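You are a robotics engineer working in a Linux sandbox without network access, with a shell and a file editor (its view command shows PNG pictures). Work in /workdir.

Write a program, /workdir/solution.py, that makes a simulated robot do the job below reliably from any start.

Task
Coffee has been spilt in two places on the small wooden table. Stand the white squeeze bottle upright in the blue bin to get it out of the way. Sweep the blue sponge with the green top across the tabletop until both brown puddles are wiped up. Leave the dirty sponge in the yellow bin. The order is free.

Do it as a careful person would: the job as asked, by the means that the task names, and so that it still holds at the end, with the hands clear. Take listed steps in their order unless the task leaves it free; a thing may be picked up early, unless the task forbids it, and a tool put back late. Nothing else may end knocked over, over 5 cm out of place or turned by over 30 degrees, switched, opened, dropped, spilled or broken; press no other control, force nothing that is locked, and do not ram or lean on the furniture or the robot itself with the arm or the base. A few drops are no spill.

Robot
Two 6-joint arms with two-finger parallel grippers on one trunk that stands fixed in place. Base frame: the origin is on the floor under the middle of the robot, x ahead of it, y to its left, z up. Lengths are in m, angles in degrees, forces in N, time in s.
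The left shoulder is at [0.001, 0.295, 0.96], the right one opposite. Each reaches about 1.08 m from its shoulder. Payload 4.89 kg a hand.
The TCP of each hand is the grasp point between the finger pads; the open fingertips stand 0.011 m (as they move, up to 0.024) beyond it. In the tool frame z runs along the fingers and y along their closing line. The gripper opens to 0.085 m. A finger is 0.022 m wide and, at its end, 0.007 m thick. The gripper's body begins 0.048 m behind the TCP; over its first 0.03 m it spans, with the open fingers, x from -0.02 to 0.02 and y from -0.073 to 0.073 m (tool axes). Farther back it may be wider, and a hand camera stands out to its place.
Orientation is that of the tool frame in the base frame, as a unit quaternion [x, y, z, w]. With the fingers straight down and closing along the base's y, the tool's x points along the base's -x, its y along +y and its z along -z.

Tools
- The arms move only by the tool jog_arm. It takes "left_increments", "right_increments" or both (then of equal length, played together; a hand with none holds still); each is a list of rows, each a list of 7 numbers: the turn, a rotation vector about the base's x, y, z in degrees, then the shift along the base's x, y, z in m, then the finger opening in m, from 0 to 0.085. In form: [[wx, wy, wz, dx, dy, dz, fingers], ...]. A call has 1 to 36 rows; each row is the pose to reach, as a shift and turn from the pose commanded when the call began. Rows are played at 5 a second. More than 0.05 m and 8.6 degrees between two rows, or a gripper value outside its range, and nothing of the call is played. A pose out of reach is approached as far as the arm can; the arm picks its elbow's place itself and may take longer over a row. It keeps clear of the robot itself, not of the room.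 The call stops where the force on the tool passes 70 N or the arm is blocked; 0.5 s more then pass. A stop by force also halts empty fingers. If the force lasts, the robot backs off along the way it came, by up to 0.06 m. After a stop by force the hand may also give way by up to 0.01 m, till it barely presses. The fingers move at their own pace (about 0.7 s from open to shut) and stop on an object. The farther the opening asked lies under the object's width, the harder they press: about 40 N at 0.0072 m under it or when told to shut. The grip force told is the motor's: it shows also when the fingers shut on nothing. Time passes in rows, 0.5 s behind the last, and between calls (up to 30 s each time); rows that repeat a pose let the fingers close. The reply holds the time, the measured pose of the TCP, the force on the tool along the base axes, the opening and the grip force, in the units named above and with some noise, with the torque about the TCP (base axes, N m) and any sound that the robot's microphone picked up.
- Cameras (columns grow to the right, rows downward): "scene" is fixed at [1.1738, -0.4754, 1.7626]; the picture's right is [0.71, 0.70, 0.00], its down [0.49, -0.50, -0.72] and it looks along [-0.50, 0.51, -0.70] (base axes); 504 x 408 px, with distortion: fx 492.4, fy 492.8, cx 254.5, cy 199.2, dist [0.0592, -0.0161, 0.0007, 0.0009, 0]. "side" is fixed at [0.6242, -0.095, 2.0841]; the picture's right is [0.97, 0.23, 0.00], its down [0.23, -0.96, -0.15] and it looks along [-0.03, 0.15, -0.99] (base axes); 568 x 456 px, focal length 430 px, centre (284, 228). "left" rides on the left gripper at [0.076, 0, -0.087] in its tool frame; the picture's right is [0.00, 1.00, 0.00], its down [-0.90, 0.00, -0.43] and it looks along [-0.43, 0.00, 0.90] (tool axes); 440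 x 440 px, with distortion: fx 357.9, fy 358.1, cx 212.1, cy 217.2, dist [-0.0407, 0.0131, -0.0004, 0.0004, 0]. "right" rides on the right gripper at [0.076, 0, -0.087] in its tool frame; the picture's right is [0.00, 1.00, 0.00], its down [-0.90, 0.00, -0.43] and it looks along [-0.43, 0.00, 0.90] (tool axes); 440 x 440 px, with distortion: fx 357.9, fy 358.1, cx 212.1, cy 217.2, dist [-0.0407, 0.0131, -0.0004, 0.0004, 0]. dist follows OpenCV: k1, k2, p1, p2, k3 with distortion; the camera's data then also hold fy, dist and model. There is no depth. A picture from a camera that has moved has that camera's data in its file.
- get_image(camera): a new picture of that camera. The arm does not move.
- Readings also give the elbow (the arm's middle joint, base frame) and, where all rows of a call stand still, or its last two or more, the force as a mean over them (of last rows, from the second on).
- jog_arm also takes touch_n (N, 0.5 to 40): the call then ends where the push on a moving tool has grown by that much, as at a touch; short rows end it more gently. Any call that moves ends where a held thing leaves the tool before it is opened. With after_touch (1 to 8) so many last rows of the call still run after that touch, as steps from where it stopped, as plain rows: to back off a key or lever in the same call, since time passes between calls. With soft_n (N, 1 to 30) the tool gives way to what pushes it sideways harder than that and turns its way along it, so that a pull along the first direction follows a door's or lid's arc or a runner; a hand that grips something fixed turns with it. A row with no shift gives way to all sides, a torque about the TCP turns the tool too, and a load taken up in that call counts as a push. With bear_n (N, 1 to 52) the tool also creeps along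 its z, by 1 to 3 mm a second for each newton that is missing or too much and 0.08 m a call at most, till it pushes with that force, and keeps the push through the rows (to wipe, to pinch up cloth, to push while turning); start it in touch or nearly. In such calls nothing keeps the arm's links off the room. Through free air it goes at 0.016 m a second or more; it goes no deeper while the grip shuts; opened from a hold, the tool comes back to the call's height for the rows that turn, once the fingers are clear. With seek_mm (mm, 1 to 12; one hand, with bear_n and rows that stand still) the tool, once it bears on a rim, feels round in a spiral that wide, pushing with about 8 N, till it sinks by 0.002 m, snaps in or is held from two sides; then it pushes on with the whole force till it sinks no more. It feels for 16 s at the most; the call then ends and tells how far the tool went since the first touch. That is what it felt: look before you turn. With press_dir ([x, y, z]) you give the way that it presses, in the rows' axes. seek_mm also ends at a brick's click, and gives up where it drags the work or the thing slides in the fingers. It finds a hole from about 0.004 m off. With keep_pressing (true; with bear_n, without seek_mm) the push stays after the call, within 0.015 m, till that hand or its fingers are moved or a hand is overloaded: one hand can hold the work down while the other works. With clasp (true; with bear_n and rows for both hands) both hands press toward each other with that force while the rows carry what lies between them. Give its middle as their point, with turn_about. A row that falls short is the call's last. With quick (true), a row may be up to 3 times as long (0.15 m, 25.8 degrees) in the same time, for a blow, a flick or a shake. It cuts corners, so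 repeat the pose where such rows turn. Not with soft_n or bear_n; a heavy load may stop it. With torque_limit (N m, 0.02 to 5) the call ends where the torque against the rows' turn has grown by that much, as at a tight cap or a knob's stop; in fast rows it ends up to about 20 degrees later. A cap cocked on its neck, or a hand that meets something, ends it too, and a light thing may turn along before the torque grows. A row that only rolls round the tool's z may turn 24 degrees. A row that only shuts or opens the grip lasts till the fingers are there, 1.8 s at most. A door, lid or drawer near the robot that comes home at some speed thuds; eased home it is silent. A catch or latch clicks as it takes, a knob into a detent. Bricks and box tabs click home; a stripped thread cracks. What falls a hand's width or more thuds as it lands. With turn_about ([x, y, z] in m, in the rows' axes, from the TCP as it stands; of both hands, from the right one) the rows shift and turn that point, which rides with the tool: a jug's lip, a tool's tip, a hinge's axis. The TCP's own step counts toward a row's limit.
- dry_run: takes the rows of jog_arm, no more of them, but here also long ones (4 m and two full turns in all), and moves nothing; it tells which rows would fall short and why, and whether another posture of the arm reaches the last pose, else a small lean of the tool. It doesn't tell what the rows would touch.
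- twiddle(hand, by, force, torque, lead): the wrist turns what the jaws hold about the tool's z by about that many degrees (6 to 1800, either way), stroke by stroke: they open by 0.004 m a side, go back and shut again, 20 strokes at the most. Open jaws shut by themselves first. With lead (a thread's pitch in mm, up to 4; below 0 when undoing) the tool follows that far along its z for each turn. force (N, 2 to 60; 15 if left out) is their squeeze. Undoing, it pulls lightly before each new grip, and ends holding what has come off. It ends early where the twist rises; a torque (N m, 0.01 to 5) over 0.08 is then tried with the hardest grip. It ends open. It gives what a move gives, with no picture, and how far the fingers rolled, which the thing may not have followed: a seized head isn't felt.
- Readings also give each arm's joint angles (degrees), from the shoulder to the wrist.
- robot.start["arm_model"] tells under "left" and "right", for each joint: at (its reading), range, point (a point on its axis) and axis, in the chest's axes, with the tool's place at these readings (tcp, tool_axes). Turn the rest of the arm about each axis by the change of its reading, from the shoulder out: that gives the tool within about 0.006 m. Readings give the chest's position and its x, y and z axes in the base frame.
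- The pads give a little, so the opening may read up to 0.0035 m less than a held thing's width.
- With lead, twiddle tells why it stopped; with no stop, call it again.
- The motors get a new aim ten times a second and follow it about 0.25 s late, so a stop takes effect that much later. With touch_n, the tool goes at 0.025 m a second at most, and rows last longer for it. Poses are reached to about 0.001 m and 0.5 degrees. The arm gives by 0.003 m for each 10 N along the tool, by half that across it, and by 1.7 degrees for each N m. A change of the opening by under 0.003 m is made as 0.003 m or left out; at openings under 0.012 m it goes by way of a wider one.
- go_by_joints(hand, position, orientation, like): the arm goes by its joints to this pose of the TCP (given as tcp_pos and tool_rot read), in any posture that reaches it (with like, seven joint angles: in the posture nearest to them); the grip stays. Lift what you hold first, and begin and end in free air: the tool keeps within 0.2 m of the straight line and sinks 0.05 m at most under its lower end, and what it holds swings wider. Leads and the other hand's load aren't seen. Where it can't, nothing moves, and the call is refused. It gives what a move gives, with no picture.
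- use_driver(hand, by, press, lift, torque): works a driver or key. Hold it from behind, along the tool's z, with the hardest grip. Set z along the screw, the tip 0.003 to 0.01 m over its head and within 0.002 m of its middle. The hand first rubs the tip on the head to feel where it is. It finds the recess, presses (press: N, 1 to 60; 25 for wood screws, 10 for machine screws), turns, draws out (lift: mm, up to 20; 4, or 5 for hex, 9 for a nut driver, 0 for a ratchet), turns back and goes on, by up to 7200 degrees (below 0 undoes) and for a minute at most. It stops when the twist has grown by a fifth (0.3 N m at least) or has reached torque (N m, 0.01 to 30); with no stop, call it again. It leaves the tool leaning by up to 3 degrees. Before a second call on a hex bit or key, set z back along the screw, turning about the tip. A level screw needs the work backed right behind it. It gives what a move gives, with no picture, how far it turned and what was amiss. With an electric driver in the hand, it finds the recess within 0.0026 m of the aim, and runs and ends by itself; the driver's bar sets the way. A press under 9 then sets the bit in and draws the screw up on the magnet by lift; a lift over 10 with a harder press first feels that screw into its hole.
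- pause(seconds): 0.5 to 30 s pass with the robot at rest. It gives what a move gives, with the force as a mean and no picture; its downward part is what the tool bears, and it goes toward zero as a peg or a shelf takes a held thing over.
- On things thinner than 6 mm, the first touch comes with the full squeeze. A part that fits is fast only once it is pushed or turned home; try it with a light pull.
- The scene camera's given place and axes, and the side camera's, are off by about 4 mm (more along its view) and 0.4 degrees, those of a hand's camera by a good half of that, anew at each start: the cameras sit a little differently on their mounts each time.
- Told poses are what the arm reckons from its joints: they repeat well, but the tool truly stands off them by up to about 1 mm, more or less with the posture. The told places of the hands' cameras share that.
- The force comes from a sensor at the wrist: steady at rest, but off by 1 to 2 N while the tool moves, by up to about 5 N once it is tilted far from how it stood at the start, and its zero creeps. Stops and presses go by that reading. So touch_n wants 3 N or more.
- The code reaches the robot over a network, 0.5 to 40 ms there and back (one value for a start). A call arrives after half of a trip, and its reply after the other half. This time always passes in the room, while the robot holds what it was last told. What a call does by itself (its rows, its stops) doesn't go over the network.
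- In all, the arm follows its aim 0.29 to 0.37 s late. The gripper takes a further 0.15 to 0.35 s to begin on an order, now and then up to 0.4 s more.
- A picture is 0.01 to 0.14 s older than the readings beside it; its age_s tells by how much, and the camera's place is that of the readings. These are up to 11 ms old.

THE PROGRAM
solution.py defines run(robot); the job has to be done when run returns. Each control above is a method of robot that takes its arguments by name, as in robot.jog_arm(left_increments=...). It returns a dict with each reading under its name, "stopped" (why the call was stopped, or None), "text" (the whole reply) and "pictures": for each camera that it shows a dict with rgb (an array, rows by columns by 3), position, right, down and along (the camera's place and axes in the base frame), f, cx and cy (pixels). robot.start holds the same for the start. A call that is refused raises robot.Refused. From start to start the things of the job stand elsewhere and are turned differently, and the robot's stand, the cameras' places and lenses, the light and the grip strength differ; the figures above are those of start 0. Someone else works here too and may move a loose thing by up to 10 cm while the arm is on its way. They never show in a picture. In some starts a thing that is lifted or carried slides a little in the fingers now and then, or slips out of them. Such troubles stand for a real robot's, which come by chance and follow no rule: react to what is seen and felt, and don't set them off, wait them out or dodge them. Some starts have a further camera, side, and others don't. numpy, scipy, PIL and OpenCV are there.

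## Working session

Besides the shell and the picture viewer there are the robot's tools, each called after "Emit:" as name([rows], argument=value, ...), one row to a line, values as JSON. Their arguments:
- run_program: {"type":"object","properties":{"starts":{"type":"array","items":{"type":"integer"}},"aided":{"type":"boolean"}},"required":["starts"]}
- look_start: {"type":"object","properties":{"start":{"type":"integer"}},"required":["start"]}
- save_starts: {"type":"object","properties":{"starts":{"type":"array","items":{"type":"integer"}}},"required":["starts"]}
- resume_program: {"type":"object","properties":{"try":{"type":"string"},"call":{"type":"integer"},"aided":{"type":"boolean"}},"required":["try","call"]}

Start 0 reads:
t: 0.0
left_tcp_pos: [0.367, 0.1267, 1.2642]
left_tool_rot: [0.0, 1.0, 0.0, 0.0]
left_ft_force: [0.0, 0.0, 0.0]
left_wrist_torque: [0.0, 0.0, 0.0]
left_gripper_width: 0.0851
left_grip_force: 0.0
left_joint angles: [25.3, -9.2, 0.0, 80.3, 71.1, 90.0, 25.3]
left_elbow: [-0.0051, 0.4431, 1.379]
right_tcp_pos: [0.4247, -0.2117, 1.2561]
right_tool_rot: [0.0, 1.0, 0.001, -0.001]
right_ft_force: [0.0, 0.0, 0.0]
right_wrist_torque: [0.0, 0.0, 0.0]
right_gripper_width: 0.0851
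right_grip_force: 0.0
right_joint angles: [11.1, -10.2, 0.0, 82.4, 72.2, 89.9, 11.1]
right_elbow: [-0.0149, -0.4281, 1.378]
chest position: [0.0, -0.0001, 0.96]
chest axes: [[1.0, 0.0002, 0.0], [-0.0002, 1.0, 0.0], [0.0, 0.0, 1.0]]
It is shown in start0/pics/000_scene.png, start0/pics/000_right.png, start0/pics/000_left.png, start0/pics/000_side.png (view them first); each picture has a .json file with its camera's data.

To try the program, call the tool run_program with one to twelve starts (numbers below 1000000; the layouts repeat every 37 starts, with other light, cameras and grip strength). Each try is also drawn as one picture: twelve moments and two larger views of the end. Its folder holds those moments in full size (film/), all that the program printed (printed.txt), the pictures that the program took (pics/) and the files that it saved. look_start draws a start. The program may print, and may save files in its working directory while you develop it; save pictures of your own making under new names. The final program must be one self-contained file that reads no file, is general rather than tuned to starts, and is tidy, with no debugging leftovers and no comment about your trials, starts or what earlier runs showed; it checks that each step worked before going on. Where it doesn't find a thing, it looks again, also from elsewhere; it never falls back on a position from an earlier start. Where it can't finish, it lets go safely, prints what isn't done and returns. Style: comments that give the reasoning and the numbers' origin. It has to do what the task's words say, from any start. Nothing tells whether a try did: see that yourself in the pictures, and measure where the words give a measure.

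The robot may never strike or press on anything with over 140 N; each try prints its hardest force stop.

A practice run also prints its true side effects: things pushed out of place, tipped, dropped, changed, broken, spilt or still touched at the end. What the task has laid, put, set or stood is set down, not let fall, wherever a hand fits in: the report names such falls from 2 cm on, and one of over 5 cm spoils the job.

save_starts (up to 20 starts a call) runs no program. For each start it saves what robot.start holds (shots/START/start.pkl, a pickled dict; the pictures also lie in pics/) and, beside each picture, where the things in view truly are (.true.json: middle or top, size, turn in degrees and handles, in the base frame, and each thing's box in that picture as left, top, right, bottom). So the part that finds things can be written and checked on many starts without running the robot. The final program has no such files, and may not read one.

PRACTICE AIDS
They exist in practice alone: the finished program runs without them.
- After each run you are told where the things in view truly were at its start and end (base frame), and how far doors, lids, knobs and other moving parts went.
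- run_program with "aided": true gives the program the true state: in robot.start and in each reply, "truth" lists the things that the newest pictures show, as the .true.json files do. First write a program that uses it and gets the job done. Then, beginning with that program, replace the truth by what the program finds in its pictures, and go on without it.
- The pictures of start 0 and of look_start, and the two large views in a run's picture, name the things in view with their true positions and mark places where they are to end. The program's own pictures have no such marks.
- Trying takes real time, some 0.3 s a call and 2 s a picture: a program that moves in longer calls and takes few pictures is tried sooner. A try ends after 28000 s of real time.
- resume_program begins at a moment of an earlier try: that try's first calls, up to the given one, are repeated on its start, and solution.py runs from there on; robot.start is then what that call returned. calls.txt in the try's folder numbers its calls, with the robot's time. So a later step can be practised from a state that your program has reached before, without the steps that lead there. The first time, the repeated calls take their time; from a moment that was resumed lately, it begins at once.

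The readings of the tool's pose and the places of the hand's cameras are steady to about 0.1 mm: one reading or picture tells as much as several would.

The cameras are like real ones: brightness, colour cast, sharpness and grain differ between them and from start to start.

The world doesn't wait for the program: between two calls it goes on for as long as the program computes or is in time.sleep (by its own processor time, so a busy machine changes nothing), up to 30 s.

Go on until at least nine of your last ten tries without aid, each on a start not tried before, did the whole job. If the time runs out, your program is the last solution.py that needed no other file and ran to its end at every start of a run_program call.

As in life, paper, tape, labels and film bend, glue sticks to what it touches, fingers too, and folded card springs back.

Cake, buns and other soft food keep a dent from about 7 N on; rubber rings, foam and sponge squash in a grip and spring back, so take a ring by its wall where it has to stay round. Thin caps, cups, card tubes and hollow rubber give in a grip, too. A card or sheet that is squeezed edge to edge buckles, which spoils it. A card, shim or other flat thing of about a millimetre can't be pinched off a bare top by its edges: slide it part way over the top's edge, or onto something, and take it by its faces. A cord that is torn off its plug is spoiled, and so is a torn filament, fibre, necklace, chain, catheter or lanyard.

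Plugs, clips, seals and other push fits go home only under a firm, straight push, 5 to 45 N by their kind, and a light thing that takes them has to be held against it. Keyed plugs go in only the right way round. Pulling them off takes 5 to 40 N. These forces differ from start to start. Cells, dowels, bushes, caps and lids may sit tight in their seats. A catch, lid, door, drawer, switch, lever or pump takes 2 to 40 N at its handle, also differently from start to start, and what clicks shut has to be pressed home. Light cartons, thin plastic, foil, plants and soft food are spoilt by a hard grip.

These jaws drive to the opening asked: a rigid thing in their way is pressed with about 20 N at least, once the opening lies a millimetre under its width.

```bash
cd /workdir; ls -laR . | head -50; cat start0/pics/*.json; nproc; python3 -c "import cv2, numpy, scipy; print(cv2.__version__, numpy.__version__, scipy.__version__)"
```

```text
.:
total 16
drwxr-xr-x  4 agent agent 4096 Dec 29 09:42 .
drwxr-xr-x 22 root  root  4096 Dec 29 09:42 ..
drwxr-xr-x  2 agent agent 4096 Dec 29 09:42 pics
drwxr-xr-x  3 agent agent 4096 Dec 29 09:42 start0

./pics:
total 8
drwxr-xr-x 2 agent agent 4096 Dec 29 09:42 .
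drwxr-xr-x 4 agent agent 4096 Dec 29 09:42 ..

./start0:
total 12
drwxr-xr-x 3 agent agent 4096 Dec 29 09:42 .
drwxr-xr-x 4 agent agent 4096 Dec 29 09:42 ..
drwxr-xr-x 2 agent agent 4096 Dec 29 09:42 pics

./start0/pics:
total 1160
drwxr-xr-x 2 agent agent   4096 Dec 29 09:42 .
drwxr-xr-x 3 agent agent   4096 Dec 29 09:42 ..
-rw-r--r-- 1 agent agent    275 Jan  1  1970 000_left.json
-rw-r--r-- 1 agent agent 259707 Jan  1  1970 000_left.png
-rw-r--r-- 1 agent agent    275 Jan  1  1970 000_right.json
-rw-r--r-- 1 agent agent 259186 Jan  1  1970 000_right.png
-rw-r--r-- 1 agent agent    275 Jan  1  1970 000_scene.json
-rw-r--r-- 1 agent agent 245948 Jan  1  1970 000_scene.png
-rw-r--r-- 1 agent agent    197 Jan  1  1970 000_side.json
-rw-r--r-- 1 agent agent 385676 Jan  1  1970 000_side.png
{"position": [0.2911, 0.1267, 1.3509], "right": [0.0006, 1.0, 0.0001], "down": [0.9022, -0.0007, 0.4314], "along": [0.4314, -0.0001, -0.9022], "f": 357.9, "cx": 212.1, "cy": 217.2, "fy": 358.1, "dist": [-0.0407, 0.0131, -0.0004, 0.0004, 0], "model": "radial", "age_s": 0.016}{"position": [0.3497, -0.2116, 1.3432], "right": [0.0011, 1.0, 0.0025], "down": [0.9027, -0.0021, 0.4302], "along": [0.4302, 0.0018, -0.9027], "f": 357.9, "cx": 212.1, "cy": 217.2, "fy": 358.1, "dist": [-0.0407, 0.0131, -0.0004, 0.0004, 0], "model": "radial", "age_s": 0.041}{"position": [1.1738, -0.4754, 1.7626], "right": [0.7127, 0.7014, 0.0], "down": [0.4889, -0.4967, -0.7171], "along": [-0.503, 0.5111, -0.6969], "f": 492.4, "cx": 254.5, "cy": 199.2, "fy": 492.8, "dist": [0.0592, -0.0161, 0.0007, 0.0009, 0], "model": "radial", "age_s": 0.034}{"position": [0.6242, -0.095, 2.0841], "right": [0.9734, 0.2292, 0.0], "down": [0.2266, -0.9623, -0.1503], "along": [-0.0344, 0.1463, -0.9886], "f": 429.9, "cx": 284.0, "cy": 228.0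, "age_s": 0.015}2
4.12.0 2.3.5 1.16.1
```

View /workdir/start0/pics/000_scene.png

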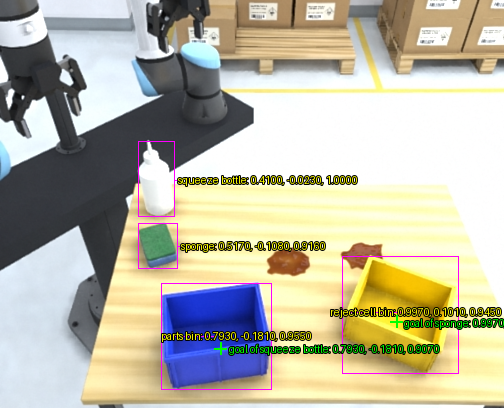

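View /workdir/start0/pics/000_side.png

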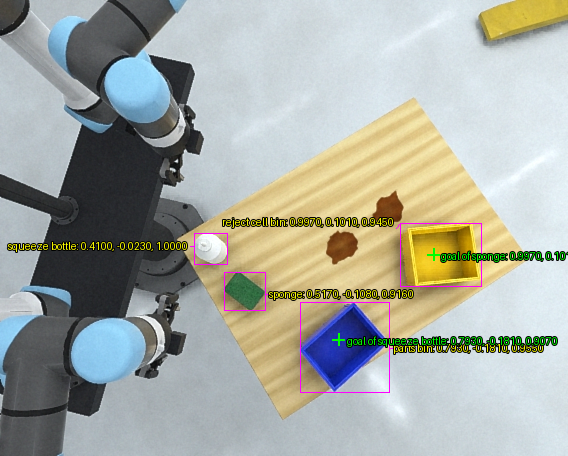

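View /workdir/start0/pics/000_left.png

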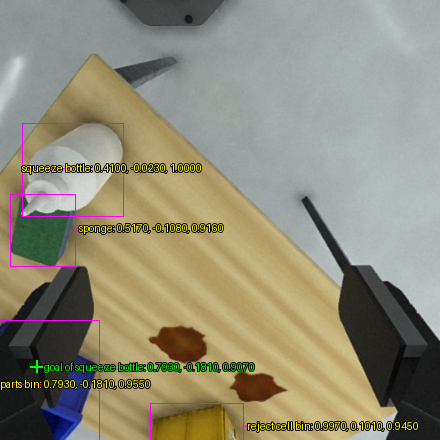

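View /workdir/start0/pics/000_right.png

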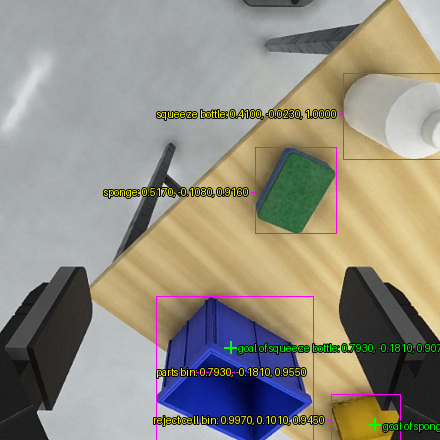

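Emit:
save_starts(starts=[0,1,2,3,4,5,6,7,8,9,10,11,12,13,14,15,16,17,18,19])

```text
shots/0: start.pkl, pics/000_scene.true.json, pics/000_right.true.json, pics/000_left.true.json, pics/000_side.true.json
shots/1: start.pkl, pics/000_scene.true.json, pics/000_right.true.json, pics/000_left.true.json, pics/000_side.true.json
shots/2: start.pkl, pics/000_scene.true.json, pics/000_right.true.json, pics/000_left.true.json, pics/000_side.true.json
shots/3: start.pkl, pics/000_scene.true.json, pics/000_right.true.json, pics/000_left.true.json, pics/000_side.true.json
shots/4: start.pkl, pics/000_scene.true.json, pics/000_right.true.json, pics/000_left.true.json, pics/000_side.true.json
shots/5: start.pkl, pics/000_scene.true.json, pics/000_right.true.json, pics/000_left.true.json, pics/000_side.true.json
shots/6: start.pkl, pics/000_scene.true.json, pics/000_right.true.json, pics/000_left.true.json, pics/000_side.true.json
shots/7: start.pkl, pics/000_scene.true.json, pics/000_right.true.json, pics/000_left.true.json, pics/000_side.true.json
shots/8: start.pkl, pics/000_scene.true.json, pics/000_right.true.json, pics/000_left.true.json, pics/000_side.true.json
shots/9: start.pkl, pics/000_scene.true.json, pics/000_right.true.json, pics/000_left.true.json, pics/000_side.true.json
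shots/10: start.pkl, pics/000_scene.true.json, pics/000_right.true.json, pics/000_left.true.json, pics/000_side.true.json
shots/11: start.pkl, pics/000_scene.true.json, pics/000_right.true.json, pics/000_left.true.json, pics/000_side.true.json
shots/12: start.pkl, pics/000_scene.true.json, pics/000_right.true.json, pics/000_left.true.json, pics/000_side.true.json
shots/13: start.pkl, pics/000_scene.true.json, pics/000_right.true.json, pics/000_left.true.json, pics/000_side.true.json
shots/14: start.pkl, pics/000_scene.true.json, pics/000_right.true.json, pics/000_left.true.json, pics/000_side.true.json
shots/15: start.pkl, pics/000_scene.true.json, pics/000_right.true.json, pics/000_left.true.json, pics/000_side.true.json
shots/16: start.pkl, pics/000_scene.true.json, pics/000_right.true.json, pics/000_left.true.json, pics/000_side.true.json
shots/17: start.pkl, pics/000_scene.true.json, pics/000_right.true.json, pics/000_left.true.json, pics/000_side.true.json
shots/18: start.pkl, pics/000_scene.true.json, pics/000_right.true.json, pics/000_left.true.json, pics/000_side.true.json
shots/19: start.pkl, pics/000_scene.true.json, pics/000_right.true.json, pics/000_left.true.json, pics/000_side.true.json
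```

```bash
cd /workdir; ls shots/0 shots/0/pics; cat shots/0/pics/000_scene.true.json; python3 -c "
import pickle,pprint
d=pickle.load(open('shots/0/start.pkl','rb'))
for k,v in d.items():
    if k=='pictures':
        for c,p in v.items(): print(c,{a:(b if a!='rgb' else b.shape) for a,b in p.items()})
    else: print(k); pprint.pprint(v, width=200)
"
```

```text
shots/0:
pics
start.pkl

shots/0/pics:
000_left.json
000_left.png
000_left.true.json
000_right.json
000_right.png
000_right.true.json
000_scene.json
000_scene.png
000_scene.true.json
000_side.json
000_side.png
000_side.true.json
{"time_s": 0.0, "things": [{"name": "squeeze bottle", "centre": [0.41, -0.023, 1.0], "size": [0.068, 0.068, 0.2], "yaw": 88.0, "tilt": 0, "foot_top_z": [0.9, 1.1], "box": [138, 141, 174, 216]}, {"name": "parts bin", "centre": [0.793, -0.181, 0.955], "size": [0.17, 0.12, 0.11], "yaw": 54.0, "tilt": 0, "foot_top_z": [0.9, 1.01], "box": [161, 283, 271, 389]}, {"name": "sponge", "centre": [0.517, -0.108, 0.916], "corners": [[0.546, -0.153, 0.917], [0.57, -0.098, 0.903], [0.488, -0.063, 0.903], [0.464, -0.118, 0.903]], "top_z": 0.932, "box": [138, 223, 177, 268]}, {"name": "reject cell bin", "centre": [0.997, 0.101, 0.945], "size": [0.16, 0.14, 0.09], "yaw": -161.0, "tilt": 0, "foot_top_z": [0.9, 0.99], "box": [342, 256, 458, 373]}]}stopped
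None
text
('t: 0.0\n'
 'left_tcp_pos: [0.367, 0.1267, 1.2642]\n'
 'left_tool_rot: [0.0, 1.0, 0.0, 0.0]\n'
 'left_ft_force: [0.0, 0.0, 0.0]\n'
 'left_wrist_torque: [0.0, 0.0, 0.0]\n'
 'left_gripper_width: 0.0851\n'
 'left_grip_force: 0.0\n'
 'left_joint angles: [25.3, -9.2, 0.0, 80.3, 71.1, 90.0, 25.3]\n'
 'left_elbow: [-0.0051, 0.4431, 1.379]\n'
 'right_tcp_pos: [0.4247, -0.2117, 1.2561]\n'
 'right_tool_rot: [0.0, 1.0, 0.001, -0.001]\n'
 'right_ft_force: [0.0, 0.0, 0.0]\n'
 'right_wrist_torque: [0.0, 0.0, 0.0]\n'
 'right_gripper_width: 0.0851\n'
 'right_grip_force: 0.0\n'
 'right_joint angles: [11.1, -10.2, 0.0, 82.4, 72.2, 89.9, 11.1]\n'
 'right_elbow: [-0.0149, -0.4281, 1.378]\n'
 'chest position: [0.0, -0.0001, 0.96]\n'
 'chest axes: [[1.0, 0.0002, 0.0], [-0.0002, 1.0, 0.0], [0.0, 0.0, 1.0]]')
t
0.0
left_tcp_pos
[0.367, 0.1267, 1.2642]
left_tool_rot
[0.0, 1.0, 0.0, 0.0]
left_ft_force
[0.0, 0.0, 0.0]
left_wrist_torque
[0.0, 0.0, 0.0]
left_gripper_width
0.0851
left_grip_force
0.0
left_joint angles
[25.3, -9.2, 0.0, 80.3, 71.1, 90.0, 25.3]
left_elbow
[-0.0051, 0.4431, 1.379]
right_tcp_pos
[0.4247, -0.2117, 1.2561]
right_tool_rot
[0.0, 1.0, 0.001, -0.001]
right_ft_force
[0.0, 0.0, 0.0]
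right_wrist_torque
[0.0, 0.0, 0.0]
right_gripper_width
0.0851
right_grip_force
0.0
right_joint angles
[11.1, -10.2, 0.0, 82.4, 72.2, 89.9, 11.1]
right_elbow
[-0.0149, -0.4281, 1.378]
chest position
[0.0, -0.0001, 0.96]
chest axes
[[1.0, 0.0002, 0.0], [-0.0002, 1.0, 0.0], [0.0, 0.0, 1.0]]
scene {'position': array([ 1.1738, -0.4754,  1.7626]), 'right': array([0.7127, 0.7014, 0.    ]), 'down': array([ 0.4889, -0.4967, -0.7171]), 'along': array([-0.503 ,  0.5111, -0.6969]), 'f': 492.4, 'cx': 254.5, 'cy': 199.2, 'fy': 492.8, 'dist': array([ 0.0592, -0.0161,  0.0007,  0.0009,  0.    ]), 'model': 'radial', 'age_s': 0.034, 'rgb': (408, 504, 3)}
right {'position': array([ 0.3497, -0.2116,  1.3432]), 'right': array([0.0011, 1.    , 0.0025]), 'down': array([ 0.9027, -0.0021,  0.4302]), 'along': array([ 0.4302,  0.0018, -0.9027]), 'f': 357.9, 'cx': 212.1, 'cy': 217.2, 'fy': 358.1, 'dist': array([-0.0407,  0.0131, -0.0004,  0.0004,  0.    ]), 'model': 'radial', 'age_s': 0.041, 'rgb': (440, 440, 3)}
left {'position': array([0.2911, 0.1267, 1.3509]), 'right': array([6.e-04, 1.e+00, 1.e-04]), 'down': array([ 9.022e-01, -7.000e-04,  4.314e-01]), 'along': array([ 4.314e-01, -1.000e-04, -9.022e-01]), 'f': 357.9, 'cx': 212.1, 'cy': 217.2, 'fy': 358.1, 'dist': array([-0.0407,  0.0131, -0.0004,  0.0004,  0.    ]), 'model': 'radial', 'age_s': 0.016, 'rgb': (440, 440, 3)}
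side {'position': array([ 0.6242, -0.095 ,  2.0841]), 'right': array([0.9734, 0.2292, 0.    ]), 'down': array([ 0.2266, -0.9623, -0.1503]), 'along': array([-0.0344,  0.1463, -0.9886]), 'f': 429.9, 'cx': 284.0, 'cy': 228.0, 'age_s': 0.015, 'rgb': (456, 568, 3)}
arm_model
{'left': {'at': [25.3, -9.23, 0.0, 80.34, 71.13, 90.01, 25.32],
          'axis': [[0.0, 0.0, -1.0], [0.4273, 0.9041, 0.0], [0.0, 0.0, 0.0], [0.4273, 0.9041, 0.0], [-0.4273, -0.9041, 0.0], [0.9041, -0.4273, 0.0004], [-0.0004, 0.0001, 1.0]],
          'point': [[0.06, 0.42, 0.0], [0.001, 0.2952, 0.0], [0.001, 0.2952, 0.0], [-0.0046, 0.4428, 0.4195], [0.3307, 0.2843, 0.5464], [0.2764, 0.1695, 0.5464], [0.3669, 0.1268, 0.4465]],
          'range': [[-170.0, 170.0], [-95.0, 112.0], [0.0, 0.0], [2.0, 164.0], [-66.0, 273.0], [-170.0, 170.0], [-175.0, 175.0]],
          'slides': [False, False, False, False, False, False, False],
          'tcp': [0.3669, 0.1268, 0.3044],
          'tool_axes': [[-1.0, -0.0004, -0.0004], [-0.0004, 1.0, -0.0001], [0.0004, -0.0001, -1.0]]},
 'right': {'at': [11.05, -10.18, 0.0, 82.37, 72.16, 89.87, 11.07],
           'axis': [[0.0, 0.0, 1.0], [-0.1917, 0.9815, 0.0], [0.0, 0.0, 0.0], [-0.1917, 0.9815, 0.0], [0.1917, -0.9815, 0.0], [-0.9815, -0.1917, 0.0005], [-0.001, 0.0021, -1.0]],
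           'point': [[0.06, -0.42, 0.0], [0.0335, -0.2846, 0.0], [0.0335, -0.2846, 0.0], [-0.015, -0.4275, 0.4183], [0.3513, -0.356, 0.5382], [0.3269, -0.2313, 0.5382], [0.425, -0.212, 0.4381]],
           'range': [[-170.0, 170.0], [-95.0, 112.0], [0.0, 0.0], [2.0, 164.0], [-66.0, 273.0], [-170.0, 170.0], [-175.0, 175.0]],
           'slides': [False, False, False, False, False, False, False],
           'tcp': [0.4248, -0.2117, 0.2961],
           'tool_axes': [[-1.0, 0.0003, 0.001], [0.0003, 1.0, 0.0021], [-0.001, 0.0021, -1.0]]}}
```

Emit:
save_starts(starts=[20,21,22,23,24,25,26,27,28,29,30,31,32,33,34,35,36])

```text
shots/20: start.pkl, pics/000_scene.true.json, pics/000_right.true.json, pics/000_left.true.json, pics/000_side.true.json
shots/21: start.pkl, pics/000_scene.true.json, pics/000_right.true.json, pics/000_left.true.json, pics/000_side.true.json
shots/22: start.pkl, pics/000_scene.true.json, pics/000_right.true.json, pics/000_left.true.json, pics/000_side.true.json
shots/23: start.pkl, pics/000_scene.true.json, pics/000_right.true.json, pics/000_left.true.json, pics/000_side.true.json
shots/24: start.pkl, pics/000_scene.true.json, pics/000_right.true.json, pics/000_left.true.json, pics/000_side.true.json
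shots/25: start.pkl, pics/000_scene.true.json, pics/000_right.true.json, pics/000_left.true.json, pics/000_side.true.json
shots/26: start.pkl, pics/000_scene.true.json, pics/000_right.true.json, pics/000_left.true.json, pics/000_side.true.json
shots/27: start.pkl, pics/000_scene.true.json, pics/000_right.true.json, pics/000_left.true.json, pics/000_side.true.json
shots/28: start.pkl, pics/000_scene.true.json, pics/000_right.true.json, pics/000_left.true.json, pics/000_side.true.json
shots/29: start.pkl, pics/000_scene.true.json, pics/000_right.true.json, pics/000_left.true.json, pics/000_side.true.json
shots/30: start.pkl, pics/000_scene.true.json, pics/000_right.true.json, pics/000_left.true.json, pics/000_side.true.json
shots/31: start.pkl, pics/000_scene.true.json, pics/000_right.true.json, pics/000_left.true.json, pics/000_side.true.json
shots/32: start.pkl, pics/000_scene.true.json, pics/000_right.true.json, pics/000_left.true.json, pics/000_side.true.json
shots/33: start.pkl, pics/000_scene.true.json, pics/000_right.true.json, pics/000_left.true.json, pics/000_side.true.json
shots/34: start.pkl, pics/000_scene.true.json, pics/000_right.true.json, pics/000_left.true.json, pics/000_side.true.json
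shots/35: start.pkl, pics/000_scene.true.json, pics/000_right.true.json, pics/000_left.true.json, pics/000_side.true.json
shots/36: start.pkl, pics/000_scene.true.json, pics/000_right.true.json, pics/000_left.true.json, pics/000_side.true.json
```

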